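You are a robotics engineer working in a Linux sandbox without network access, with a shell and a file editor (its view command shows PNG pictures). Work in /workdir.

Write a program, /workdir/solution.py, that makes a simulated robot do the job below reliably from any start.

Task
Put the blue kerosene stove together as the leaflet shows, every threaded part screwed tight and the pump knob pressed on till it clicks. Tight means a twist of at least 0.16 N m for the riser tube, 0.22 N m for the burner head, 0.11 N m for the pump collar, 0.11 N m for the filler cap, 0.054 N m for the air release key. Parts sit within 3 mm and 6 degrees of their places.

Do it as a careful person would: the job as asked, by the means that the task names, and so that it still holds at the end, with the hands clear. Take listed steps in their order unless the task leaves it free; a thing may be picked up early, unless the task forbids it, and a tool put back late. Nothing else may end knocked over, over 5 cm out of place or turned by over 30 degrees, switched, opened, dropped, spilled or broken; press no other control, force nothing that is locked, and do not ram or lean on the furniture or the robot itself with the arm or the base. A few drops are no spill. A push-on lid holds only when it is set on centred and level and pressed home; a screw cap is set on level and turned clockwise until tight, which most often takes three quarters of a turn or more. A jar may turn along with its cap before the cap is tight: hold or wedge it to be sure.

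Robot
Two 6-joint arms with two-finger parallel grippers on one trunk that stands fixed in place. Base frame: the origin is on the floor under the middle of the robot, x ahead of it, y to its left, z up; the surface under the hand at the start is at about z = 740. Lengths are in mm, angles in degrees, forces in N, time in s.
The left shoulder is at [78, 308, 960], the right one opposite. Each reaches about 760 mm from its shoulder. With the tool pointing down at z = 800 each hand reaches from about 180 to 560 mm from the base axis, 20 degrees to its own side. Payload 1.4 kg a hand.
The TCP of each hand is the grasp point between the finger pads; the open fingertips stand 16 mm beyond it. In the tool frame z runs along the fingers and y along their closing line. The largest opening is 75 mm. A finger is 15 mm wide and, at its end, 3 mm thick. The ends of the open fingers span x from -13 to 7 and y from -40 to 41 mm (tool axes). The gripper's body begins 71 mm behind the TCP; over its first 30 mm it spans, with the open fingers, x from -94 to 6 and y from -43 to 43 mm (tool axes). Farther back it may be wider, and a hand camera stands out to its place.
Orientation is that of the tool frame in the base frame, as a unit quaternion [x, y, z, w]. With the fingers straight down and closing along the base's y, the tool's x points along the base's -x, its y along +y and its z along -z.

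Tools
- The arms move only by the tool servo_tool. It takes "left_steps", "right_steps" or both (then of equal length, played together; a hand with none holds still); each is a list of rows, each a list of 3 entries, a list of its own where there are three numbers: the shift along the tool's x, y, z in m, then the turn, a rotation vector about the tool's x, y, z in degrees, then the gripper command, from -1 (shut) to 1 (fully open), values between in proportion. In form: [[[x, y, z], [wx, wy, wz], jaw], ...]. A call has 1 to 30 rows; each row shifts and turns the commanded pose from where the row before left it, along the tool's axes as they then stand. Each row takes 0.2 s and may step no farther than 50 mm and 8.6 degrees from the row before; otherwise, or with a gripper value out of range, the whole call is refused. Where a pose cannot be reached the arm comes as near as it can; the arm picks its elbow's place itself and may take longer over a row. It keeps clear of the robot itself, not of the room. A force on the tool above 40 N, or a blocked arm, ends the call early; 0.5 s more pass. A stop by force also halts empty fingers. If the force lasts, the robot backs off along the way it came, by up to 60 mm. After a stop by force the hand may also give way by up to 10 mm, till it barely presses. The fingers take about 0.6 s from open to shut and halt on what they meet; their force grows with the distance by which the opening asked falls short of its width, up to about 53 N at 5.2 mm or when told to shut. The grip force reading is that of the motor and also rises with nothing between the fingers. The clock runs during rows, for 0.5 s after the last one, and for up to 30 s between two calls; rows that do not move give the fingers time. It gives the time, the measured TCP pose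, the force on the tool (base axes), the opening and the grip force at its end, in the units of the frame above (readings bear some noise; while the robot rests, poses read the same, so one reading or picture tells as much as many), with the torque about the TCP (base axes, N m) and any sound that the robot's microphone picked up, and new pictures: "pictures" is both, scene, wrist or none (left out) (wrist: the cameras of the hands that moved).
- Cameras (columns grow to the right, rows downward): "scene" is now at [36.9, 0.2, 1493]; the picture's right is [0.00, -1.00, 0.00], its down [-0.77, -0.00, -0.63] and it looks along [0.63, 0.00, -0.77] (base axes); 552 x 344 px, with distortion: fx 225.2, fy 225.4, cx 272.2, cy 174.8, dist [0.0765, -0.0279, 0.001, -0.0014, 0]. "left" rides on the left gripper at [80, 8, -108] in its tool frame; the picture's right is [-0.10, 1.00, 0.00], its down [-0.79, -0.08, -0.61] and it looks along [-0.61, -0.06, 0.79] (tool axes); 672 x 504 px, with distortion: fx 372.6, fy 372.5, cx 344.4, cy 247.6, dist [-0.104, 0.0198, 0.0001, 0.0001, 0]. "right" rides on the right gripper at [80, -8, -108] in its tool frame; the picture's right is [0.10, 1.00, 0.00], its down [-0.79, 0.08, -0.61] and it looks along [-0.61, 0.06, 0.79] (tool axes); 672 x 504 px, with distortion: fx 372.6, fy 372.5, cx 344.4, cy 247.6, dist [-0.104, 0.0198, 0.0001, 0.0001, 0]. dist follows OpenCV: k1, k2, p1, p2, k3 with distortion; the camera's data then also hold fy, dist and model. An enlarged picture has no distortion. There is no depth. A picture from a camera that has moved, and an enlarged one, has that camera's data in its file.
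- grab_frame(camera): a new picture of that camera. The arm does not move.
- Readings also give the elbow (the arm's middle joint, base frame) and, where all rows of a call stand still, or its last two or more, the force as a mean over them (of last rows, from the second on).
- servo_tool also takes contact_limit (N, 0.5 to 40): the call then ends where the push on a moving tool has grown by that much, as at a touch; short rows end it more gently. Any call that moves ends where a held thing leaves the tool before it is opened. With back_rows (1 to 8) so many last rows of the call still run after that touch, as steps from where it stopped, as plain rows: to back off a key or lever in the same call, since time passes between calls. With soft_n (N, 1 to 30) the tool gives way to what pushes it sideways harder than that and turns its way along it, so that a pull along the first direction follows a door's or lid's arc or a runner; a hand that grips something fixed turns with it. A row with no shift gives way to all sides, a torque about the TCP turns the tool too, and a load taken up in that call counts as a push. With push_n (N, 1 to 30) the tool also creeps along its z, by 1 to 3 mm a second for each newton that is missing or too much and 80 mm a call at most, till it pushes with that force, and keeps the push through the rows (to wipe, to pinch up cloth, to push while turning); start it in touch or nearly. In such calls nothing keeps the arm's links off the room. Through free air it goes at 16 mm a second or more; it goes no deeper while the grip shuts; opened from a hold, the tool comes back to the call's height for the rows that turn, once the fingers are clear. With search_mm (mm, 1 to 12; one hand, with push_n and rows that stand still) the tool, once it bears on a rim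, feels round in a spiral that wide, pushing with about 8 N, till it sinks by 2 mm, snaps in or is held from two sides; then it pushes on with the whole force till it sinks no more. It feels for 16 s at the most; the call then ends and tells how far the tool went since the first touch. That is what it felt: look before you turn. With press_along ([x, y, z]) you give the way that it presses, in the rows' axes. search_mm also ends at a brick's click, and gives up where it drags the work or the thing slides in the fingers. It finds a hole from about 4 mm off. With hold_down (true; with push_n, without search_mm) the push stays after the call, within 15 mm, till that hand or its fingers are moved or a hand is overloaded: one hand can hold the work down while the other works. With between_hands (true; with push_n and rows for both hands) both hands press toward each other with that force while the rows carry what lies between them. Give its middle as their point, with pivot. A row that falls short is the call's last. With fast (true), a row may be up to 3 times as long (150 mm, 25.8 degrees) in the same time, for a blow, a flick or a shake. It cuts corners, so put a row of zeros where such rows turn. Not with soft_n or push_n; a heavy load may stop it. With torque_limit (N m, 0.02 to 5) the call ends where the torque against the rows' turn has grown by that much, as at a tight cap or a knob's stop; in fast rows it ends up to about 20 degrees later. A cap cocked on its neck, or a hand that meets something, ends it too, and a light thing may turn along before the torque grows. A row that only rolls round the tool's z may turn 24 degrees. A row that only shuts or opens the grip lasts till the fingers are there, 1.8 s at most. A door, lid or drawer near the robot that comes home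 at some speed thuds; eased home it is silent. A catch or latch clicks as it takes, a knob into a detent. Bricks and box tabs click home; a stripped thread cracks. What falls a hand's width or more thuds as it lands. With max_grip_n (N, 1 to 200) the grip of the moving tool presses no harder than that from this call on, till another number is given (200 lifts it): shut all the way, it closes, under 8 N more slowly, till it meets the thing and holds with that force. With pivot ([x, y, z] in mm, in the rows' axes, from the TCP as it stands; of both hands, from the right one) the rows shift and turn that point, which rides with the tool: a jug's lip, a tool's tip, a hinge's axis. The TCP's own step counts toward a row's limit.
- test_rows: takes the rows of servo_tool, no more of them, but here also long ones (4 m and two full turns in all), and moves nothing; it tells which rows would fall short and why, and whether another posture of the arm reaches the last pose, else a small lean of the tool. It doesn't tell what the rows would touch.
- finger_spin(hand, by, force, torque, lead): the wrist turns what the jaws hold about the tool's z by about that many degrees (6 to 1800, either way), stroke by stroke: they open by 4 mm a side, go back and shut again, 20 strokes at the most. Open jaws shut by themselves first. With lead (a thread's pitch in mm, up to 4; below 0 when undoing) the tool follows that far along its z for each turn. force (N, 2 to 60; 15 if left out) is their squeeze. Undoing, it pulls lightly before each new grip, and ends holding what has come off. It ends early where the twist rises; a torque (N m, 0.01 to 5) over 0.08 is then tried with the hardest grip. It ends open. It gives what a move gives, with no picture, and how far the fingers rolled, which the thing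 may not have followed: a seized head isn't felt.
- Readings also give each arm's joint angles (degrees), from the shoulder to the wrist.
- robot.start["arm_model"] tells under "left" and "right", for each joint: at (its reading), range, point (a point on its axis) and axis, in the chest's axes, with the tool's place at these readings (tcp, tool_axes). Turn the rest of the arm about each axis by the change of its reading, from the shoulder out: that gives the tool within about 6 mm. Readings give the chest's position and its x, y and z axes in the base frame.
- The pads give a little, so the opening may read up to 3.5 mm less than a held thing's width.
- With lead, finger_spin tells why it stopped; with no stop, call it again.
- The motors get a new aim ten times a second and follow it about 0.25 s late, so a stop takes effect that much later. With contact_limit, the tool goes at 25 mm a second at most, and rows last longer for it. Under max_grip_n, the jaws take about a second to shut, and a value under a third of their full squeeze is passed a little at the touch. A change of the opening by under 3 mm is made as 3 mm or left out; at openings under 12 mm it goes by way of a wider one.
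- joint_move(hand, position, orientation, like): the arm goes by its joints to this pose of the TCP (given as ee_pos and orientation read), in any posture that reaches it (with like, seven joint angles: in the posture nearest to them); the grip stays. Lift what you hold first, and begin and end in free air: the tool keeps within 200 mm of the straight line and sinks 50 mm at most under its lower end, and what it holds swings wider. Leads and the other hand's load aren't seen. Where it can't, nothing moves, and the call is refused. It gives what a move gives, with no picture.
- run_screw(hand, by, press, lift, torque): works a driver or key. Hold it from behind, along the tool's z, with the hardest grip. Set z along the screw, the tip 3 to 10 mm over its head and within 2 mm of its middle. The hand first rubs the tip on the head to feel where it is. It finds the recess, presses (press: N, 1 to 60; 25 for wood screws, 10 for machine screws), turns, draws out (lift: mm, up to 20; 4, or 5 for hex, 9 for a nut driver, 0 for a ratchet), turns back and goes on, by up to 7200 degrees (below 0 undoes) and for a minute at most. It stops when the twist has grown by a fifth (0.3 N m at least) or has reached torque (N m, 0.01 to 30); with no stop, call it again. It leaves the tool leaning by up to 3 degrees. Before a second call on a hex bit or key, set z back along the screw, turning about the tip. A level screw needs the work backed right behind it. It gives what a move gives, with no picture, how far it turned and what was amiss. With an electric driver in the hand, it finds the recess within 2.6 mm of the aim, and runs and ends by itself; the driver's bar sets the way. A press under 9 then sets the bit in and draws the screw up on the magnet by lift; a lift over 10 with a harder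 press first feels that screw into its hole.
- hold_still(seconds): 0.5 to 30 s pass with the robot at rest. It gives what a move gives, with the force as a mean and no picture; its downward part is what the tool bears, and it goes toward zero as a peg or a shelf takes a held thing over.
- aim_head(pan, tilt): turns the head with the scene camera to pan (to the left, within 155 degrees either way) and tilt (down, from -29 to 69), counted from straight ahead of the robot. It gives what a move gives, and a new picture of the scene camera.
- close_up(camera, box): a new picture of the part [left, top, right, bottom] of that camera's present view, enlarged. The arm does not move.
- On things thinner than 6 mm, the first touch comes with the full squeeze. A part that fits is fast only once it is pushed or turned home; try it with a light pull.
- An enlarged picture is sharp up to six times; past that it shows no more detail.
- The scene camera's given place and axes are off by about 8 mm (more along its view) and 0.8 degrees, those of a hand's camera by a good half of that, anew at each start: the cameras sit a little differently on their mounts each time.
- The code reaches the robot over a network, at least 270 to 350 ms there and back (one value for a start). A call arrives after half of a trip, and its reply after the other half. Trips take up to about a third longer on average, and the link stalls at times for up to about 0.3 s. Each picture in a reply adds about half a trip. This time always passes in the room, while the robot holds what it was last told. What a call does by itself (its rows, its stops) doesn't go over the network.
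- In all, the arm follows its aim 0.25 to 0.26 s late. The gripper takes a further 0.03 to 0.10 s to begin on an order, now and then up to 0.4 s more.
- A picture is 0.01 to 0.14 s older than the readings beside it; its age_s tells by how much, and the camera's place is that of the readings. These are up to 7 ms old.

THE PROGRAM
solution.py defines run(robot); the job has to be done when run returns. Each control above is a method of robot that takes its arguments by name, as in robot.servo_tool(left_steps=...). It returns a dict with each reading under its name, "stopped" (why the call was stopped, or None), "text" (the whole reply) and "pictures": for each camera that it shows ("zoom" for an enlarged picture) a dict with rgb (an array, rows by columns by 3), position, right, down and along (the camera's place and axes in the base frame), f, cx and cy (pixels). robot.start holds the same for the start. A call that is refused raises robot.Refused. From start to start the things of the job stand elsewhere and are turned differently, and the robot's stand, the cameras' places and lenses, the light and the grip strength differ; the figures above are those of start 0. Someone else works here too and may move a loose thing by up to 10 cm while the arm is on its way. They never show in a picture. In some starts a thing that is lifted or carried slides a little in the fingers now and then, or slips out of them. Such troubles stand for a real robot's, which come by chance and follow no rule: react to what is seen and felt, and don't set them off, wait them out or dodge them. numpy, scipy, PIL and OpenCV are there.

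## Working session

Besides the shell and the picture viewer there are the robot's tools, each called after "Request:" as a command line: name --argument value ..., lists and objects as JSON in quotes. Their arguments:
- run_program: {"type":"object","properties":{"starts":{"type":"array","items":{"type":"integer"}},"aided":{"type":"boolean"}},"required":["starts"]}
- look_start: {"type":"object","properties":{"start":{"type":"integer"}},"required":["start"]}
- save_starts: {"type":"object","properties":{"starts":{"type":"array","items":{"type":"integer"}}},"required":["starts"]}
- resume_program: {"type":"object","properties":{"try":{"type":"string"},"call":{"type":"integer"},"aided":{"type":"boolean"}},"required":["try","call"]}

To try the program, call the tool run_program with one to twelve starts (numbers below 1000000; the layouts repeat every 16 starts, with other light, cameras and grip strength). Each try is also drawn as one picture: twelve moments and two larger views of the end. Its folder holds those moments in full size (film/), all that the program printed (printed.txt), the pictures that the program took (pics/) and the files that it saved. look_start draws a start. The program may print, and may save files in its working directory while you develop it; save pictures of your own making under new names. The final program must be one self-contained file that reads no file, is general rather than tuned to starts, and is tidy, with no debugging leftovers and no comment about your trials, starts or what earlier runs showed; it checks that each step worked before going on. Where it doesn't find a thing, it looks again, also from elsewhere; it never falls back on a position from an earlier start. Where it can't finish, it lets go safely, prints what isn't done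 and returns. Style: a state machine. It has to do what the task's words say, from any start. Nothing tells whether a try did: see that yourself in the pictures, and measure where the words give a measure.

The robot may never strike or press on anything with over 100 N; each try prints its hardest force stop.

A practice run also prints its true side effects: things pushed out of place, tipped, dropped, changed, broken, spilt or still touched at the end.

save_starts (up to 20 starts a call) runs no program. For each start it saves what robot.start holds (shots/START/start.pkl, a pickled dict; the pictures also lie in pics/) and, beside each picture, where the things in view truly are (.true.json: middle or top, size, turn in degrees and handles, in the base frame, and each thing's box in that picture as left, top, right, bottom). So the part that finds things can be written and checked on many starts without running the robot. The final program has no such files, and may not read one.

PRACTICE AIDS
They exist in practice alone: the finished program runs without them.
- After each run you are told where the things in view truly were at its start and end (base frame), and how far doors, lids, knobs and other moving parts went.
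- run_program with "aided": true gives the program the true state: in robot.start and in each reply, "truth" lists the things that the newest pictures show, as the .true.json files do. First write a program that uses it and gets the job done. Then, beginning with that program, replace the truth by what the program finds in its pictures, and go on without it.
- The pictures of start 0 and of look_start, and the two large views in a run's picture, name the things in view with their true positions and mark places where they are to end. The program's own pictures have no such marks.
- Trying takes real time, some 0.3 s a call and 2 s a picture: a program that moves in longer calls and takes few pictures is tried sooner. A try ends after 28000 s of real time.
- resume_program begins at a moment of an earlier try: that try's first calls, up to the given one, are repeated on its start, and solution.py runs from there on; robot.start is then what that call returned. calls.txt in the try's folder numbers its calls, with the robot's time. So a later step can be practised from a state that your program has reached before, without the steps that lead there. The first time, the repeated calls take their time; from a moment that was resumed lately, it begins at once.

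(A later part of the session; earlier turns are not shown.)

Request:
run_program --starts '[508,509,510,511,512,513,514,515,516,517,518,519]' --aided true

```text
start 508: the program ran to its end; ended at 1627 s after 775 calls; force stops 0; side effects: none; picture: runs/025_start508/film.png
truly, at the start (base frame, mm): stove tank middle [609.0, 54.0, 801.0], turned -93.0 degrees; priming cup middle [447.0, -178.0, 746.0], turned -95.0 degrees; inner burner cap middle [534.0, -149.0, 749.0], turned -57.0 degrees; outer burner cap middle [563.0, -246.0, 754.0], turned -53.0 degrees; stove leg middle [400.0, 423.0, 827.0], turned -160.0 degrees; stove leg middle [417.0, 376.0, 827.0], turned -160.0 degrees; stove leg middle [435.0, 329.0, 827.0], turned -160.0 degrees; pot ring middle [650.0, 347.0, 750.0], turned -72.0 degrees; pump plunger middle [438.0, 277.0, 800.0], turned -70.0 degrees; riser tube middle [604.0, -174.0, 769.0], turned -66.0 degrees; burner head middle [368.0, -241.0, 763.0], turned -70.0 degrees; pump collar middle [478.0, -298.0, 747.0], turned -75.0 degrees; pump knob middle [661.0, -190.0, 751.0], turned -116.0 degrees; filler cap middle [495.0, 520.0, 752.0], turned -58.0 degrees; air release key middle [571.0, -325.0, 751.0], turned -76.0 degrees; stove leg rack middle [424.0, 351.0, 759.0], turned -70.0 degrees
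truly, at the end (base frame, mm): stove tank middle [314.0, -31.0, 801.0], turned -98.0 degrees; outer burner cap middle [322.0, 37.0, 866.0], turned 105.0 degrees; stove leg middle [332.0, 100.0, 827.0], turned 82.0 degrees; stove leg middle [373.0, -3.0, 827.0], turned -38.0 degrees; stove leg middle [264.0, 12.0, 827.0], turned -158.0 degrees; pot ring middle [323.0, 35.0, 902.0], turned -99.0 degrees; pump plunger middle [330.0, -131.0, 850.0], turned -120.0 degrees; riser tube middle [323.0, 36.0, 799.0], turned -53.0 degrees; burner head middle [323.0, 36.0, 841.0], turned -41.0 degrees; pump collar middle [330.0, -131.0, 859.0], turned -53.0 degrees; pump knob middle [330.0, -131.0, 902.0], turned -122.0 degrees; filler cap middle [270.0, -123.0, 858.0], turned -112.0 degrees; air release key middle [270.0, -123.0, 875.0], turned 38.0 degrees; stove leg rack middle [423.0, 351.0, 759.0], turned -70.0 degrees
The stove is put together.

start 509: the program ran to its end; ended at 1461 s after 676 calls; force stops 0; side effects: none; picture: runs/025_start509/film.png
truly, at the start (base frame, mm): stove tank middle [576.0, 35.0, 801.0], turned -95.0 degrees; priming cup middle [391.0, -206.0, 746.0], turned -54.0 degrees; inner burner cap middle [541.0, -165.0, 749.0], turned -73.0 degrees; outer burner cap middle [568.0, -236.0, 754.0], turned -99.0 degrees; stove leg middle [394.0, 404.0, 827.0], turned 168.0 degrees; stove leg middle [384.0, 355.0, 827.0], turned 168.0 degrees; stove leg middle [374.0, 306.0, 827.0], turned 168.0 degrees; pot ring middle [554.0, 332.0, 750.0], turned -95.0 degrees; pump plunger middle [349.0, 260.0, 800.0], turned -102.0 degrees; riser tube middle [398.0, -139.0, 769.0], turned -89.0 degrees; burner head middle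 [487.0, -322.0, 763.0], turned -81.0 degrees; pump collar middle [459.0, -244.0, 747.0], turned -85.0 degrees; pump knob middle [733.0, -267.0, 751.0], turned -125.0 degrees; filler cap middle [479.0, 540.0, 752.0], turned -91.0 degrees; air release key middle [590.0, -389.0, 751.0], turned -103.0 degrees; stove leg rack middle [377.0, 331.0, 759.0], turned -102.0 degrees
truly, at the end (base frame, mm): stove tank middle [318.0, -22.0, 801.0], turned -88.0 degrees; outer burner cap middle [315.0, 47.0, 866.0], turned -158.0 degrees; stove leg middle [312.0, 111.0, 827.0], turned 92.0 degrees; stove leg middle [371.0, 17.0, 827.0], turned -28.0 degrees; stove leg middle [260.0, 12.0, 827.0], turned -148.0 degrees; pot ring middle [316.0, 47.0, 902.0], turned 92.0 degrees; pump plunger middle [351.0, -117.0, 850.0], turned -149.0 degrees; riser tube middle [315.0, 46.0, 799.0], turned 16.0 degrees; burner head middle [315.0, 46.0, 841.0], turned -50.0 degrees; pump collar middle [351.0, -118.0, 859.0], turned -69.0 degrees; pump knob middle [351.0, -117.0, 902.0], turned -109.0 degrees; filler cap middle [291.0, -120.0, 858.0], turned 149.0 degrees; air release key middle [291.0, -120.0, 875.0], turned 33.0 degrees; stove leg rack middle [375.0, 331.0, 759.0], turned -103.0 degrees
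The stove is put together.

start 510: the program ran to its end; ended at 1778 s after 849 calls; force stops 1, the hardest at 40 N; side effects: none; picture: runs/025_start510/film.png
truly, at the start (base frame, mm): stove tank middle [609.0, 47.0, 801.0], turned -91.0 degrees; priming cup middle [589.0, -238.0, 746.0], turned -96.0 degrees; inner burner cap middle [480.0, -44.0, 749.0], turned -109.0 degrees; outer burner cap middle [467.0, -149.0, 754.0], turned -81.0 degrees; stove leg middle [372.0, 363.0, 827.0], turned -176.0 degrees; stove leg middle [375.0, 313.0, 827.0], turned -176.0 degrees; stove leg middle [379.0, 263.0, 827.0], turned -176.0 degrees; pot ring middle [559.0, 374.0, 750.0], turned -75.0 degrees; pump plunger middle [367.0, 212.0, 800.0], turned -86.0 degrees; riser tube middle [409.0, -163.0, 769.0], turned -62.0 degrees; burner head middle [371.0, -296.0, 763.0], turned -112.0 degrees; pump collar middle [468.0, -333.0, 747.0], turned -58.0 degrees; pump knob middle [555.0, -346.0, 751.0], turned -90.0 degrees; filler cap middle [414.0, 431.0, 752.0], turned -96.0 degrees; air release key middle [392.0, -401.0, 751.0], turned -87.0 degrees; stove leg rack middle [374.0, 288.0, 759.0], turned -86.0 degrees
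truly, at the end (base frame, mm): stove tank middle [326.0, -20.0, 801.0], turned -87.0 degrees; priming cup middle [322.0, 48.0, 822.0], turned -24.0 degrees; outer burner cap middle [322.0, 47.0, 866.0], turned -51.0 degrees; stove leg middle [319.0, 111.0, 827.0], turned 93.0 degrees; stove leg middle [379.0, 20.0, 827.0], turned -27.0 degrees; stove leg middle [269.0, 13.0, 827.0], turned -146.0 degrees; pot ring middle [317.0, 46.0, 902.0], turned 172.0 degrees; pump plunger middle [362.0, -115.0, 850.0], turned -130.0 degrees; burner head middle [322.0, 48.0, 841.0], turned -83.0 degrees; pump collar middle [361.0, -115.0, 859.0], turned -28.0 degrees; pump knob middle [362.0, -115.0, 902.0], turned 18.0 degrees; filler cap middle [301.0, -119.0, 858.0], turned -147.0 degrees; air release key middle [301.0, -119.0, 875.0], turned 32.0 degrees; stove leg rack middle [374.0, 288.0, 759.0], turned -86.0 degrees
Setback: the priming cup has slipped in the fingers
Setback: the pot ring has slipped in the fingers
Setback: nowhere in sight: pot ring
Setback: nowhere in sight: pot ring
Setback: nowhere in sight: pot ring
Not done: pot ring, filler cap, air release key, pump plunger, pump collar, pump knob
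The stove is put together.

start 511: the program ran to its end; ended at 1494 s after 697 calls; force stops 0; side effects: none; picture: runs/025_start511/film.png
truly, at the start (base frame, mm): stove tank middle [607.0, -55.0, 801.0], turned -85.0 degrees; priming cup middle [442.0, -309.0, 746.0], turned -74.0 degrees; inner burner cap middle [504.0, -273.0, 749.0], turned -91.0 degrees; outer burner cap middle [619.0, -292.0, 754.0], turned -125.0 degrees; stove leg middle [472.0, 333.0, 827.0], turned -179.0 degrees; stove leg middle [473.0, 283.0, 827.0], turned -180.0 degrees; stove leg middle [473.0, 233.0, 827.0], turned -180.0 degrees; pot ring middle [618.0, 222.0, 750.0], turned -106.0 degrees; pump plunger middle [458.0, 183.0, 800.0], turned -89.0 degrees; riser tube middle [398.0, -132.0, 769.0], turned -94.0 degrees; burner head middle [434.0, -423.0, 763.0], turned -108.0 degrees; pump collar middle [534.0, -338.0, 747.0], turned -99.0 degrees; pump knob middle [794.0, -307.0, 751.0], turned -115.0 degrees; filler cap middle [373.0, 301.0, 752.0], turned -92.0 degrees; air release key middle [538.0, -413.0, 751.0], turned -111.0 degrees; stove leg rack middle [470.0, 258.0, 759.0], turned -89.0 degrees
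truly, at the end (base frame, mm): stove tank middle [328.0, -19.0, 801.0], turned -86.0 degrees; outer burner cap middle [324.0, 49.0, 866.0], turned -82.0 degrees; stove leg middle [319.0, 114.0, 827.0], turned 94.0 degrees; stove leg middle [381.0, 21.0, 827.0], turned -26.0 degrees; stove leg middle [270.0, 13.0, 827.0], turned -146.0 degrees; pot ring middle [322.0, 49.0, 902.0], turned -86.0 degrees; pump plunger middle [364.0, -114.0, 850.0], turned -130.0 degrees; burner head middle [324.0, 49.0, 841.0], turned -64.0 degrees; pump collar middle [364.0, -113.0, 859.0], turned -83.0 degrees; pump knob middle [364.0, -114.0, 902.0], turned -83.0 degrees; filler cap middle [304.0, -118.0, 858.0], turned -161.0 degrees; air release key middle [304.0, -118.0, 875.0], turned -145.0 degrees; stove leg rack middle [470.0, 260.0, 759.0], turned -89.0 degrees
Setback: the seat of the filler cap is out of reach
The stove is put together.

start 512: the program ran to its end; ended at 1829 s after 873 calls; force stops 0; side effects: none; picture: runs/025_start512/film.png
truly, at the start (base frame, mm): stove tank middle [518.0, 37.0, 801.0], turned -97.0 degrees; priming cup middle [452.0, -246.0, 746.0], turned -87.0 degrees; inner burner cap middle [618.0, -169.0, 749.0], turned -102.0 degrees; outer burner cap middle [583.0, -254.0, 754.0], turned -79.0 degrees; stove leg middle [402.0, 407.0, 827.0], turned -170.0 degrees; stove leg middle [411.0, 358.0, 827.0], turned -170.0 degrees; stove leg middle [419.0, 309.0, 827.0], turned -170.0 degrees; pot ring middle [617.0, 382.0, 750.0], turned -77.0 degrees; pump plunger middle [413.0, 257.0, 800.0], turned -80.0 degrees; riser tube middle [443.0, -183.0, 769.0], turned -75.0 degrees; burner head middle [435.0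, -328.0, 763.0], turned -77.0 degrees; pump collar middle [522.0, -309.0, 747.0], turned -69.0 degrees; pump knob middle [679.0, -345.0, 751.0], turned -121.0 degrees; filler cap middle [401.0, 504.0, 752.0], turned -72.0 degrees; air release key middle [548.0, -362.0, 751.0], turned -83.0 degrees; stove leg rack middle [412.0, 333.0, 759.0], turned -80.0 degrees
truly, at the end (base frame, mm): stove tank middle [309.0, -26.0, 801.0], turned -90.0 degrees; outer burner cap middle [309.0, 42.0, 866.0], turned -31.0 degrees; stove leg middle [310.0, 107.0, 827.0], turned 90.0 degrees; stove leg middle [365.0, 10.0, 827.0], turned -30.0 degrees; stove leg middle [253.0, 11.0, 827.0], turned -150.0 degrees; pot ring middle [308.0, 42.0, 902.0], turned -90.0 degrees; pump plunger middle [337.0, -122.0, 850.0], turned -137.0 degrees; riser tube middle [309.0, 42.0, 799.0], turned -106.0 degrees; burner head middle [309.0, 42.0, 841.0], turned -46.0 degrees; pump collar middle [337.0, -123.0, 859.0], turned 18.0 degrees; pump knob middle [337.0, -122.0, 902.0], turned -77.0 degrees; filler cap middle [277.0, -122.0, 858.0], turned -162.0 degrees; air release key middle [277.0, -122.0, 875.0], turned -144.0 degrees; stove leg rack middle [409.0, 334.0, 759.0], turned -82.0 degrees
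Setback: the outer burner cap does not go in
Setback: the pot ring has slipped in the fingers
Setback: the fingers have missed the pot ring
Setback: the filler cap has slipped in the fingers
The stove is put together.

start 513: the program ran to its end; ended at 1795 s after 850 calls; force stops 0; side effects: none; picture: runs/025_start513/film.png
truly, at the start (base frame, mm): stove tank middle [636.0, 47.0, 801.0], turned -81.0 degrees; priming cup middle [365.0, -123.0, 746.0], turned -126.0 degrees; inner burner cap middle [431.0, -87.0, 749.0], turned -101.0 degrees; outer burner cap middle [624.0, -228.0, 754.0], turned -97.0 degrees; stove leg middle [427.0, 372.0, 827.0], turned 180.0 degrees; stove leg middle [427.0, 322.0, 827.0], turned 180.0 degrees; stove leg middle [427.0, 272.0, 827.0], turned 180.0 degrees; pot ring middle [637.0, 366.0, 750.0], turned -90.0 degrees; pump plunger middle [412.0, 222.0, 800.0], turned -90.0 degrees; riser tube middle [434.0, -144.0, 769.0], turned -106.0 degrees; burner head middle [380.0, -266.0, 763.0], turned -121.0 degrees; pump collar middle [489.0, -199.0, 747.0], turned -122.0 degrees; filler cap middle [480.0, 526.0, 752.0], turned -79.0 degrees; air release key middle [537.0, -380.0, 751.0], turned -123.0 degrees; stove leg rack middle [424.0, 297.0, 759.0], turned -90.0 degrees
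truly, at the end (base frame, mm): stove tank middle [339.0, -28.0, 801.0], turned -86.0 degrees; outer burner cap middle [333.0, 40.0, 866.0], turned -53.0 degrees; stove leg middle [330.0, 104.0, 827.0], turned 94.0 degrees; stove leg middle [391.0, 13.0, 827.0], turned -26.0 degrees; stove leg middle [281.0, 5.0, 827.0], turned -146.0 degrees; pot ring middle [334.0, 38.0, 902.0], turned -165.0 degrees; pump plunger middle [374.0, -122.0, 850.0], turned -130.0 degrees; riser tube middle [334.0, 41.0, 799.0], turned -101.0 degrees; burner head middle [334.0, 41.0, 841.0], turned -88.0 degrees; pump collar middle [374.0, -122.0, 859.0], turned -118.0 degrees; pump knob middle [374.0, -122.0, 902.0], turned -145.0 degrees; filler cap middle [314.0, -126.0, 858.0], turned 163.0 degrees; air release key middle [314.0, -126.0, 875.0], turned -146.0 degrees; stove leg rack middle [424.0, 297.0, 759.0], turned -91.0 degrees
Setback: the inner burner cap is not where it was
Setback: the pump plunger does not go in
The stove is put together.

start 514: the program ran to its end; ended at 1421 s after 650 calls; force stops 0; side effects: none; picture: runs/025_start514/film.png
truly, at the start (base frame, mm): stove tank middle [589.0, 58.0, 801.0], turned -84.0 degrees; priming cup middle [463.0, -166.0, 746.0], turned -70.0 degrees; inner burner cap middle [527.0, -156.0, 749.0], turned -99.0 degrees; outer burner cap middle [659.0, -222.0, 754.0], turned -100.0 degrees; stove leg middle [483.0, 425.0, 827.0], turned 167.0 degrees; stove leg middle [471.0, 376.0, 827.0], turned 167.0 degrees; stove leg middle [460.0, 327.0, 827.0], turned 167.0 degrees; pot ring middle [645.0, 404.0, 750.0], turned -94.0 degrees; pump plunger middle [434.0, 282.0, 800.0], turned -103.0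 degrees; riser tube middle [394.0, -123.0, 769.0], turned -96.0 degrees; burner head middle [421.0, -330.0, 763.0], turned -114.0 degrees; pump collar middle [651.0, -353.0, 747.0], turned -116.0 degrees; pump knob middle [555.0, -326.0, 751.0], turned -105.0 degrees; filler cap middle [396.0, 496.0, 752.0], turned -82.0 degrees; air release key middle [523.0, -423.0, 751.0], turned -60.0 degrees; stove leg rack middle [463.0, 352.0, 759.0], turned -103.0 degrees
truly, at the end (base frame, mm): stove tank middle [314.0, -21.0, 801.0], turned -91.0 degrees; outer burner cap middle [315.0, 47.0, 866.0], turned -55.0 degrees; stove leg middle [317.0, 112.0, 827.0], turned 89.0 degrees; stove leg middle [371.0, 14.0, 827.0], turned -31.0 degrees; stove leg middle [259.0, 16.0, 827.0], turned -151.0 degrees; pot ring middle [317.0, 46.0, 902.0], turned 180.0 degrees; pump plunger middle [342.0, -118.0, 850.0], turned -168.0 degrees; burner head middle [316.0, 47.0, 841.0], turned -77.0 degrees; pump collar middle [342.0, -118.0, 859.0], turned -136.0 degrees; pump knob middle [342.0, -118.0, 902.0], turned -76.0 degrees; filler cap middle [282.0, -117.0, 858.0], turned 173.0 degrees; air release key middle [282.0, -117.0, 875.0], turned 29.0 degrees; stove leg rack middle [462.0, 352.0, 759.0], turned -103.0 degrees
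The stove is put together.

start 515: the program ran to its end; ended at 1376 s after 614 calls; force stops 0; side effects: none; picture: runs/025_start515/film.png
truly, at the start (base frame, mm): stove tank middle [540.0, 37.0, 801.0], turned -92.0 degrees; priming cup middle [486.0, -247.0, 746.0], turned -85.0 degrees; inner burner cap middle [492.0, -185.0, 749.0], turned -72.0 degrees; outer burner cap middle [612.0, -199.0, 754.0], turned -90.0 degrees; stove leg middle [515.0, 400.0, 827.0], turned 154.0 degrees; stove leg middle [493.0, 356.0, 827.0], turned 154.0 degrees; stove leg middle [471.0, 311.0, 827.0], turned 154.0 degrees; pot ring middle [665.0, 354.0, 750.0], turned -76.0 degrees; pump plunger middle [436.0, 272.0, 800.0], turned -116.0 degrees; riser tube middle [421.0, -170.0, 769.0], turned -75.0 degrees; burner head middle [407.0, -235.0, 763.0], turned -109.0 degrees; pump collar middle [483.0, -321.0, 747.0], turned -63.0 degrees; pump knob middle [587.0, -301.0, 751.0], turned -83.0 degrees; filler cap middle [424.0, 492.0, 752.0], turned -105.0 degrees; air release key middle [403.0, -371.0, 751.0], turned -54.0 degrees; stove leg rack middle [480.0, 334.0, 759.0], turned -116.0 degrees
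truly, at the end (base frame, mm): stove tank middle [340.0, -27.0, 801.0], turned -86.0 degrees; outer burner cap middle [335.0, 41.0, 866.0], turned -73.0 degrees; stove leg middle [332.0, 105.0, 827.0], turned 94.0 degrees; stove leg middle [394.0, 13.0, 827.0], turned -26.0 degrees; stove leg middle [283.0, 6.0, 827.0], turned -147.0 degrees; pot ring middle [337.0, 42.0, 902.0], turned 177.0 degrees; pump plunger middle [375.0, -121.0, 850.0], turned -161.0 degrees; burner head middle [336.0, 41.0, 841.0], turned -65.0 degrees; pump collar middle [375.0, -122.0, 859.0], turned -46.0 degrees; pump knob middle [375.0, -121.0, 902.0], turned -155.0 degrees; filler cap middle [315.0, -125.0, 858.0], turned 151.0 degrees; air release key middle [315.0, -125.0, 875.0], turned 34.0 degrees; stove leg rack middle [479.0, 334.0, 759.0], turned -116.0 degrees
Setback: the seat of the filler cap is out of reach
The stove is put together.

start 516: the program ran to its end; ended at 1572 s after 695 calls; force stops 0; side effects: none; picture: runs/025_start516/film.png
truly, at the start (base frame, mm): stove tank middle [512.0, -10.0, 801.0], turned -96.0 degrees; priming cup middle [405.0, -281.0, 746.0], turned -79.0 degrees; inner burner cap middle [549.0, -233.0, 749.0], turned -108.0 degrees; outer burner cap middle [671.0, -269.0, 754.0], turned -99.0 degrees; stove leg middle [457.0, 370.0, 827.0], turned 167.0 degrees; stove leg middle [445.0, 321.0, 827.0], turned 167.0 degrees; stove leg middle [434.0, 272.0, 827.0], turned 167.0 degrees; pot ring middle [657.0, 271.0, 750.0], turned -74.0 degrees; pump plunger middle [408.0, 227.0, 800.0], turned -103.0 degrees; riser tube middle [497.0, -232.0, 769.0], turned -103.0 degrees; burner head middle [469.0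, -373.0, 763.0], turned -87.0 degrees; pump collar middle [629.0, -343.0, 747.0], turned -74.0 degrees; pump knob middle [564.0, -355.0, 751.0], turned -83.0 degrees; filler cap middle [411.0, 466.0, 752.0], turned -54.0 degrees; air release key middle [513.0, -311.0, 751.0], turned -54.0 degrees; stove leg rack middle [437.0, 297.0, 759.0], turned -103.0 degrees
truly, at the end (base frame, mm): stove tank middle [329.0, -28.0, 801.0], turned -91.0 degrees; outer burner cap middle [330.0, 40.0, 866.0], turned -55.0 degrees; stove leg middle [331.0, 104.0, 827.0], turned 89.0 degrees; stove leg middle [385.0, 7.0, 827.0], turned -31.0 degrees; stove leg middle [274.0, 9.0, 827.0], turned -152.0 degrees; pot ring middle [329.0, 41.0, 902.0], turned -91.0 degrees; pump plunger middle [357.0, -125.0, 850.0], turned -150.0 degrees; burner head middle [330.0, 41.0, 841.0], turned -44.0 degrees; pump collar middle [356.0, -125.0, 859.0], turned -46.0 degrees; pump knob middle [357.0, -125.0, 902.0], turned -50.0 degrees; filler cap middle [296.0, -124.0, 858.0], turned 177.0 degrees; air release key middle [296.0, -124.0, 875.0], turned 29.0 degrees; stove leg rack middle [437.0, 297.0, 759.0], turned -103.0 degrees
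Setback: the leg is not on the stove
Setback: the leg is not where it seemed to be
Setback: the seat of the filler cap is out of reach
The stove is put together.

start 517: the program ran to its end; ended at 1803 s after 858 calls; force stops 0; side effects: none; picture: runs/025_start517/film.png
truly, at the start (base frame, mm): stove tank middle [539.0, -1.0, 801.0], turned -99.0 degrees; priming cup middle [384.0, -223.0, 746.0], turned -105.0 degrees; inner burner cap middle [566.0, -206.0, 749.0], turned -73.0 degrees; outer burner cap middle [460.0, -213.0, 754.0], turned -88.0 degrees; stove leg middle [496.0, 373.0, 827.0], turned -180.0 degrees; stove leg middle [496.0, 323.0, 827.0], turned -180.0 degrees; stove leg middle [496.0, 273.0, 827.0], turned -180.0 degrees; pot ring middle [666.0, 331.0, 750.0], turned -96.0 degrees; pump plunger middle [481.0, 223.0, 800.0], turned -90.0 degrees; riser tube middle [388.0, -134.0, 769.0], turned -84.0 degrees; burner head middle [464.0, -365.0, 763.0], turned -93.0 degrees; pump collar middle [594.0, -320.0, 747.0], turned -110.0 degrees; pump knob middle [589.0, -263.0, 751.0], turned -129.0 degrees; filler cap middle [590.0, 489.0, 752.0], turned -56.0 degrees; air release key middle [518.0, -492.0, 751.0], turned -111.0 degrees; stove leg rack middle [493.0, 298.0, 759.0], turned -90.0 degrees
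truly, at the end (base frame, mm): stove tank middle [357.0, -46.0, 801.0], turned -79.0 degrees; outer burner cap middle [344.0, 22.0, 866.0], turned 13.0 degrees; stove leg middle [404.0, 1.0, 827.0], turned -19.0 degrees; stove leg middle [295.0, -20.0, 827.0], turned -139.0 degrees; stove leg middle [331.0, 84.0, 827.0], turned 101.0 degrees; pot ring middle [341.0, 21.0, 902.0], turned -169.0 degrees; pump plunger middle [404.0, -135.0, 850.0], turned -124.0 degrees; burner head middle [344.0, 22.0, 841.0], turned -55.0 degrees; pump collar middle [404.0, -135.0, 859.0], turned -70.0 degrees; pump knob middle [404.0, -135.0, 902.0], turned -102.0 degrees; filler cap middle [345.0, -146.0, 858.0], turned -55.0 degrees; air release key middle [345.0, -146.0, 875.0], turned 12.0 degrees; stove leg rack middle [491.0, 298.0, 759.0], turned -89.0 degrees
Setback: the leg has slipped in the fingers
Setback: the fingers have missed the filler cap
Setback: the fingers have missed the filler cap
The stove is put together.

start 518: the program ran to its end; ended at 1414 s after 646 calls; force stops 0; side effects: none; picture: runs/025_start518/film.png
truly, at the start (base frame, mm): stove tank middle [568.0, 89.0, 801.0], turned -97.0 degrees; priming cup middle [328.0, -86.0, 746.0], turned -88.0 degrees; inner burner cap middle [416.0, -77.0, 749.0], turned -69.0 degrees; outer burner cap middle [587.0, -154.0, 754.0], turned -102.0 degrees; stove leg middle [335.0, 360.0, 827.0], turned -163.0 degrees; stove leg middle [349.0, 312.0, 827.0], turned -163.0 degrees; stove leg middle [364.0, 265.0, 827.0], turned -163.0 degrees; pot ring middle [656.0, 441.0, 750.0], turned -106.0 degrees; pump plunger middle [364.0, 212.0, 800.0], turned -73.0 degrees; riser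 tube middle [418.0, -128.0, 769.0], turned -113.0 degrees; burner head middle [370.0, -289.0, 763.0], turned -104.0 degrees; pump collar middle [430.0, -180.0, 747.0], turned -92.0 degrees; pump knob middle [677.0, -227.0, 751.0], turned -110.0 degrees; filler cap middle [425.0, 466.0, 752.0], turned -103.0 degrees; air release key middle [376.0, -355.0, 751.0], turned -110.0 degrees; stove leg rack middle [354.0, 288.0, 759.0], turned -73.0 degrees
truly, at the end (base frame, mm): stove tank middle [335.0, -28.0, 801.0], turned -90.0 degrees; outer burner cap middle [335.0, 41.0, 866.0], turned -58.0 degrees; stove leg middle [335.0, 105.0, 827.0], turned 90.0 degrees; stove leg middle [391.0, 8.0, 827.0], turned -30.0 degrees; stove leg middle [279.0, 7.0, 827.0], turned -150.0 degrees; pot ring middle [336.0, 40.0, 902.0], turned -179.0 degrees; pump plunger middle [365.0, -124.0, 850.0], turned -119.0 degrees; burner head middle [335.0, 40.0, 841.0], turned -75.0 degrees; pump collar middle [365.0, -125.0, 859.0], turned -32.0 degrees; pump knob middle [365.0, -124.0, 902.0], turned -77.0 degrees; filler cap middle [305.0, -125.0, 858.0], turned -177.0 degrees; air release key middle [305.0, -125.0, 875.0], turned -151.0 degrees; stove leg rack middle [354.0, 288.0, 759.0], turned -73.0 degrees; small oil cup middle [436.0, -773.0, 756.0], turned -90.0 degrees
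Setback: the air release key is not where it was
The stove is put together.

start 519: the program ran to its end; ended at 1419 s after 654 calls; force stops 0; side effects: none; picture: runs/025_start519/film.png
truly, at the start (base frame, mm): stove tank middle [653.0, 39.0, 801.0], turned -89.0 degrees; priming cup middle [504.0, -244.0, 746.0], turned -95.0 degrees; inner burner cap middle [569.0, -225.0, 749.0], turned -124.0 degrees; outer burner cap middle [622.0, -281.0, 754.0], turned -103.0 degrees; stove leg middle [431.0, 347.0, 827.0], turned 169.0 degrees; stove leg middle [422.0, 298.0, 827.0], turned 169.0 degrees; stove leg middle [412.0, 249.0, 827.0], turned 169.0 degrees; pot ring middle [598.0, 310.0, 750.0], turned -84.0 degrees; pump plunger middle [388.0, 203.0, 800.0], turned -101.0 degrees; riser tube middle [468.0, -138.0, 769.0], turned -57.0 degrees; burner head middle [381.0, -203.0, 763.0], turned -55.0 degrees; pump collar middle [553.0, -322.0, 747.0], turned -79.0 degrees; pump knob middle [657.0, -357.0, 751.0], turned -89.0 degrees; filler cap middle [357.0, 450.0, 752.0], turned -71.0 degrees; air release key middle [470.0, -425.0, 751.0], turned -104.0 degrees; stove leg rack middle [415.0, 274.0, 759.0], turned -101.0 degrees
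truly, at the end (base frame, mm): stove tank middle [338.0, -19.0, 801.0], turned -87.0 degrees; outer burner cap middle [334.0, 49.0, 866.0], turned -42.0 degrees; stove leg middle [331.0, 112.0, 827.0], turned 93.0 degrees; stove leg middle [391.0, 20.0, 827.0], turned -26.0 degrees; stove leg middle [281.0, 14.0, 827.0], turned -147.0 degrees; pot ring middle [336.0, 48.0, 902.0], turned -87.0 degrees; pump plunger middle [372.0, -115.0, 850.0], turned -147.0 degrees; burner head middle [334.0, 49.0, 841.0], turned -38.0 degrees; pump collar middle [372.0, -114.0, 859.0], turned -1.0 degrees; pump knob middle [372.0, -115.0, 902.0], turned -72.0 degrees; filler cap middle [312.0, -118.0, 858.0], turned 168.0 degrees; air release key middle [312.0, -118.0, 875.0], turned 33.0 degrees; stove leg rack middle [414.0, 274.0, 759.0], turned -101.0 degrees
Setback: the fingers have missed the pot ring
The stove is put together.
```

```bash
cd /workdir; cp -r src src_025; python3 tl.py '025_*' | sed 's/[0-9]*MB//g'; for s in $(seq 508 519); do echo "-- $s"; grep -h "SITS pot\|SITS leg" runs/025_start$s/dev.txt | sed 's/ c[0-9]* / /; s/\.0 / /g; s/SITS //' | cut -c1-120; done
```

```text
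508 129tank[318.9 37.2] put:risertub put:fillecap put:pumpkno | 223 riser t | 338  tt | 515 inner t | 570 outer ttttttt | 741  tttttt | 1088 filler t | 1194  put:airrel ttttttt <snap> 1620 

509 put:risertub 147tank[316.2 41.5] put:fillecap put:airrel put:pumpkno | 236 riser t | 353  tt | 529 inner t | 578 outer t | 634  t | 692  t | 755  tttt | 870  | 876  | 930 filler t | 1039  t STOP | 1197  tttt <snap> 1454 

510 put:risertub put:outerbur put:innerbur 204tank[319.5 39.8] put:fillecap | 244 riser t | 366  STOP 386[priming cup has slipped in fingers] tt | 581 inner t | 627 outer t | 676  ttttt | 822  t | 885  tt | 971  STOP STOP 1043[pot ring has slipped in fingers] 1117[nowhere in sight: pot ring] " 1262[nowhere in sight: pot ring] SKIP pot rin | 1267 filler t | 1374  t | 1504  tttt <snap> 1771 

511 put:risertub 160tank[313.2 39.6] put:outerbur put:fillecap put:pumpkno | 280 riser t | 394  tt | 564 inner t | 608 outer tt | 688  t | 745  t | 806  t | 968 filler 988[seat of filler cap is out of reach] put:fillecap t | 1108  ttttt <snap> 1487 

512 119tank[317.6 41.3] put:innerbur put:outerbur put:fillecap put:pumpkno | 235 riser t | 354  tt | 535 inner t | 588 outer ttttttt 764[outer burner cap does not go in] put:outerbur tt | 852  tt | 935  t | 1001  t | 1061  STOP 1083[pot ring has slipped in fingers] 1158[have missed pot ring] | 1292 filler STOP 1317[filler cap has slipped in fingers] t | 1438  ttttt <snap> 1821 

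513 put:primicup put:risertub 102[inner burner cap is not where it w] put:innerbur 229tank[322.8 30.1] put:outerbur put:fillecap | 294 riser t | 419  tt | 602 inner t | 649 outer t | 702  ttttttt | 1091 filler t | 1198  tttttttt 1560[pump plunger does not go in] tttt <snap> 1788 

514 put:risertub 151tank[318.9 43.9] put:outerbur put:fillecap put:airrel put:pumpcol | 269 riser t | 386  tt | 562 inner t | 610 outer t | 659  t | 721  t | 783  t | 838  | 899 filler t | 1010  tt put:pumpcol ttt <snap> 1414 

515 put:risertub 149tank[319.5 40.8] put:outerbur put:fillecap | 218 riser t | 337  tt | 505 inner t | 552 outer t | 601  t | 665  t | 727  t | 842 filler 866[seat of filler cap is out of reach] put:fillecap t | 985  t | 1114  tttt <snap> 1368 

516 119tank[316.3 45.2] put:outerbur put:fillecap put:pumpcol | 214 riser t | 335  tt | 514 inner t | 562 outer t | 611  tttttt 850[leg is not on stove] 869[leg is not where it seemed to be] | 937  t | 988  | 1043 filler 1063[seat of filler cap is out of reach] put:fillecap t | 1182  ttttt <snap> 1565 

517 put:primicup put:risertub put:outerbur 192tank[344.4 16.8] put:fillecap put:pumpcol put:pumpkno | 283 riser t | 407  tt | 586 inner t | 646 outer t | 696  STOP 718[leg has slipped in fingers] ttt | 865  put:leg90 | 893  t | 972  | 1139 filler 1167[have missed filler cap] " t | 1309  ttttttt | 1738  t <snap> 1796 

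518 put:primicup put:pumpcol put:risertub put:innerbur 220tank[322.4 35.9] put:outerbur put:fillecap put:pumpkno | 315 riser t | 434  tt | 607 inner t | 650 outer t | 700  t | 760  t | 819  t | 923 filler t | 1032  1037[air release key is not where it wa] | 1046  ttttt <snap> 1407 

519 put:burnehea put:risertub 181tank[323.5 41.6] put:outerbur put:fillecap put:pumpkno | 275 riser t | 391  tt | 556 inner t | 608 outer t | 653  ttt 898[have missed pot ring] | 913 filler t | 1026  ttttt <snap> 1411 

-- 508
862s p72 leg 4 [-.16 .02 -1.6 .03 .19 .54] .94 459 (T [32.7 -55.5] 10 164 -60 0)
920s p81 leg 6 [.56 .11 -3 -.30 .09 -.29] .93 701 (T [32.2 55.5] 10 164 60 0)
976s p90 leg 6 [-.41 -.58 -2.2 -.16 .75 -.03] .98 845 (T [-62.9 -.27] 10 164 -180 1)
1028s p99 pot ring 6 [-1.4 2.4 -2 -.24 -.26 .38] .98 1818 (T [-.71 2.4] 152 172 -90 0)
1088s p108 pot ring 6 [.95 -.17 -1.7 .15 .09 .11] .97 1879 (T [1.7 -.27] 152 172 -1 0)
-- 509
692s p60 leg 4 [-.58 .00 -1.1 .10 .12 -.01] .95 458 (T [32.3 -56.8] 10 164 -60 0)
755s p69 leg 6 [.73 -.07 -2.6 .51 -.49 -1.2] .96 732 (T [31.2 54.3] 10 164 60 1)
870s p80 leg 6 [-.44 .18 -2.8 .11 -.16 .52] .96 734 (T [-64.8 -1.4] 10 164 -180 0)
930s p90 pot ring 6 [-.46 1.6 -2 -.32 -.27 .14] .96 1972 (T [.27 .37] 152 172 -180 0)
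-- 510
822s p68 leg 4 [-.47 .12 -2 .08 .15 -.24] .93 453 (T [33.3 -56.2] 10 164 -60 0)
885s p77 leg 6 [.67 .50 -2.3 .72 -.60 -.29] .96 715 (T [32.1 54.0] 9 164 60 1)
971s p86 leg 6 [-.38 -.06 -3.1 .01 -.26 -.15] .97 821 (T [-64 -2.1] 10 164 -180 0)
1028s p95 pot ring 6 [.91 2.6 -2 -.27 -.35 .15] .98 1875 (T [1.3 1.5] 152 172 -90 0)
-- 511
745s p64 leg 4 [-.51 .02 -1.2 .04 .08 1.4] .95 468 (T [32.3 -55.6] 10 164 -59 0)
806s p73 leg 6 [.79 .17 -2.5 -.26 -.12 -.23] .94 685 (T [32.2 56.7] 10 164 60 0)
864s p82 leg 6 [-.44 .10 -3 .04 -.31 -.02] .95 748 (T [-65 .30] 10 164 179 0)
919s p91 pot ring 6 [.35 2.2 -2.5 -.07 -.82 .02] .98 2044 (T [1.3 2.7] 152 172 .00 0)
968s p100 pot ring 6 [-.27 -1.4 -2.2 -.06 -.62 .07] .98 2076 (T [.05 -1.2] 152 172 .00 0)
-- 512
935s p67 leg 4 [-.57 .03 -1.7 .13 .25 .59] .95 490 (T [31.3 -56.0] 10 164 -60 0)
1001s p76 leg 6 [.36 -.43 -2.4 -.36 -.04 -.69] .95 776 (T [32.3 56.0] 10 164 60 0)
1061s p85 leg 6 [-.45 .19 -2.3 .11 -.21 .10] .96 775 (T [-64.7 1.0] 10 164 -180 0)
1147s p98 pot ring 6 [.40 2.1 -2.4 .03 -.58 .19] .99 1983 (T [1.3 2.0] 152 172 -1 0)
1174s p105 pot ring 6 [.50 .07 .50 -.03 .08 -.92] .98 1996 (T [1.3 2.0] 152 172 -1 0)
1233s p114 pot ring 6 [-.09 -2.4 -2 -.02 -.65 .09] .99 1993 (T [.30 -2.0] 152 172 .00 0)
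1292s p123 pot ring 6 [-.46 -.61 -2.1 .00 -.49 -.01] .99 1999 (T [.30 -1.00] 152 172 .00 0)
-- 513
789s p65 leg 4 [-.38 -.24 -.79 -.03 .04 .78] .95 470 (T [31.3 -56.6] 10 164 -60 0)
849s p74 leg 6 [.76 -.04 -2.5 -.38 -.14 -.34] .96 713 (T [32.1 55.7] 10 164 60 0)
978s p85 leg 6 [-.70 .01 -3.3 -.10 .84 .57] .96 882 (T [-64 .23] 9 164 -180 1)
1033s p94 pot ring 6 [-1.4 1.3 -2 -.22 -.73 .06] .98 1866 (T [-.81 .82] 152 172 -90 0)
1091s p103 pot ring 6 [1.2 .58 -2.1 -.42 -1.1 2.5] .91 2032 (T [1.1 -.31] 152 172 -79 0)
-- 514
721s p61 leg 4 [-.17 -.33 -1.7 .07 .12 .37] .97 488 (T [32.3 -56.6] 10 164 -60 0)
783s p70 leg 6 [.19 .33 -2.7 -.23 .05 -.87] .96 796 (T [32.3 55.4] 10 164 60 0)
838s p79 leg 6 [-.38 .28 -2.8 .09 -.13 .60] .96 796 (T [-64.7 -.32] 10 164 -180 0)
899s p88 pot ring 6 [.13 1.8 -1.8 -.16 -.57 .16] .97 1780 (T [.28 .81] 152 172 -89 0)
-- 515
665s p59 leg 4 [-.23 -.08 -1.5 .09 .22 .11] .95 460 (T [32.3 -55.6] 10 164 -61 0)
727s p68 leg 6 [.65 .04 -2.4 -.32 -.11 -.19] .96 690 (T [33.2 56.6] 10 164 60 0)
781s p77 leg 6 [-.57 -.22 -3.5 -.04 .67 1.1] .96 764 (T [-63.9 1.2] 10 164 -180 1)
842s p86 pot ring 6 [-1.3 1.1 -2.2 -.17 -.43 -.23] .89 1870 (T [-.74 1.8] 152 172 -97 0)
-- 516
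691s p59 leg 4 [-.64 -.08 -1.4 .05 .18 -.04] .95 457 (T [32.3 -55.6] 10 164 -61 0)
757s p68 leg 6 [.75 -.11 -2.3 .39 -.53 -.94] .95 687 (T [31.3 55.4] 10 164 60 1)
850s p77 leg 6 [-.48 -.76 -3.7 -2 -2.2 1.1] .55 818 (T [-70.9 8.6] 10 164 -180 4)
850s p77 leg 6 [.85 -.00 2 -.60 -2.5 -.53] .38 964 (T [-70.9 8.6] 10 164 -180 4)
988s p96 leg 6 [-.56 .09 -3.2 .02 .76 .81] .96 752 (T [-63.7 -.30] 9 164 -180 1)
1043s p105 pot ring 6 [-.08 -.71 -2.1 -.32 -.22 .14] .98 1930 (T [-.69 -1.2] 152 172 .00 0)
-- 517
805s p71 leg 4 [1.2 -1.3 -3.6 -.01 -.21 1.3] .95 584 (T [31.9 -56.1] 10 164 -59 0)
865s p80 leg 6 [.36 .17 -2.6 -.32 .02 .33] .96 688 (T [31.3 56.1] 10 164 60 0)
972s p92 leg 6 [-.48 .04 -3.1 .15 -.23 .58] .97 805 (T [-65.3 -.53] 10 164 -180 0)
1027s p101 pot ring 6 [-.62 2.2 -1.8 .04 -.64 1.1] .96 1771 (T [-.55 2.2] 152 172 -89 0)
1082s p110 pot ring 6 [-.91 -2.5 -2.2 -.08 -.38 .35] .98 1943 (T [-1.5 -2.7] 152 172 -90 0)
1139s p119 pot ring 6 [-.25 -1.6 -2.1 .00 -.35 .07] .98 1981 (T [-.33 -1.9] 152 172 -90 0)
-- 518
760s p63 leg 4 [-.34 .03 -1.3 .06 .13 -.18] .94 453 (T [33.3 -55.0] 10 164 -60 0)
819s p72 leg 6 [.48 .44 -2.6 -.17 .01 -.27] .95 664 (T [32.3 56.0] 10 164 60 0)
872s p81 leg 6 [-.55 .29 -3.1 .00 -.21 .22] .97 720 (T [-64.7 .00] 10 164 -180 0)
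923s p90 pot ring 6 [-.45 1.5 -1.8 -.14 -.34 .34] .98 1846 (T [.30 1.0] 152 172 -89 0)
-- 519
716s p61 leg 4 [-.16 .00 -1.3 .02 .08 .42] .95 457 (T [33.3 -56.2] 10 164 -60 0)
777s p70 leg 6 [.74 -.04 -2.4 .41 -.57 -.48] .96 689 (T [32.1 54.0] 10 164 61 1)
834s p79 leg 6 [-.49 .07 -3.2 -.00 .67 .71] .97 745 (T [-62.9 -1.1] 10 164 -180 1)
886s p88 pot ring 6 [.47 2 -2.3 -.00 -.85 .08] .97 2032 (T [1.3 1.5] 152 172 .00 0)
913s p95 pot ring 6 [.30 -.48 .21 .01 .20 .23] .98 2028 (T [1.2 .51] 152 172 .00 0)
```

```bash
cd /workdir; ls; wc -l src/*.py; cat build.py
```

```text
__pycache__
an1.py
an2.py
an3.py
an4.py
an5.py
bias.py
build.py
calls.py
col1.py
devlog.py
devtap.py
dv.py
dv2.py
ed.py
exp.py
exp2.py
far.py
fin.py
fit2.py
fit_finger.py
fit_part.py
fit_tank.py
ih.py
ih2.py
ih3.py
ih4.py
ih5.py
inh.py
ins.sh
jl.py
leg3.py
leg4.py
lg.sh
lib0.py
m0.txt
m13.txt
mock.py
mont.py
mover.py
ov.py
pa.py
pics
r0.txt
r1.txt
reach.py
refit.py
rod.py
rp.py
runs
shots
shv.py
sl2.py
slips.py
solution.py
src
src_017
src_018
src_021
src_022
src_023
src_024
src_025
start0
t1.py
t13.py
t2.py
tankmv.py
th.py
tl.py
tp.py
tr.py
trk.py
ts1.py
v
why.py
xp1.py
xp2.py
xp3.py
xp4.py
yawt.py
yawt2.py
    98 src/a_geom.py
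   326 src/b_vision.py
   260 src/c_models.py
   147 src/c_search.py
    56 src/d_chain.py
   184 src/e_arm.py
    51 src/f_belief.py
   226 src/g_bench.py
   250 src/h_hand.py
   317 src/i_plans.py
   177 src/j_skills.py
   407 src/k_fitting.py
   394 src/l_job.py
  2893 total
"python3 build.py [final] : src/*.py -> solution.py"
import sys,glob,re
final='final' in sys.argv
out=[] if final else ["import sys; sys.path.insert(0,'/workdir')\n"]
for f in sorted(glob.glob('/workdir/src/*.py')):
    L=[l for l in open(f) if not re.match(r'from [a-z]_\w+ import \*',l) and not(final and l.rstrip().endswith('# dev'))]
    out.append(''.join(L).strip('\n')+'\n\n\n')
if len(sys.argv)>1 and not final: out.append(open(sys.argv[1]).read())
s=re.sub(r'\n{4,}','\n\n\n',''.join(out)).rstrip()+'\n'
s=re.sub(r'\n\n\n(    def |    @)',r'\n\n\1',s)
open('/workdir/solution.py','w').write(s); compile(s,'solution.py','exec'); print(s.count('\n'),'lines')
```

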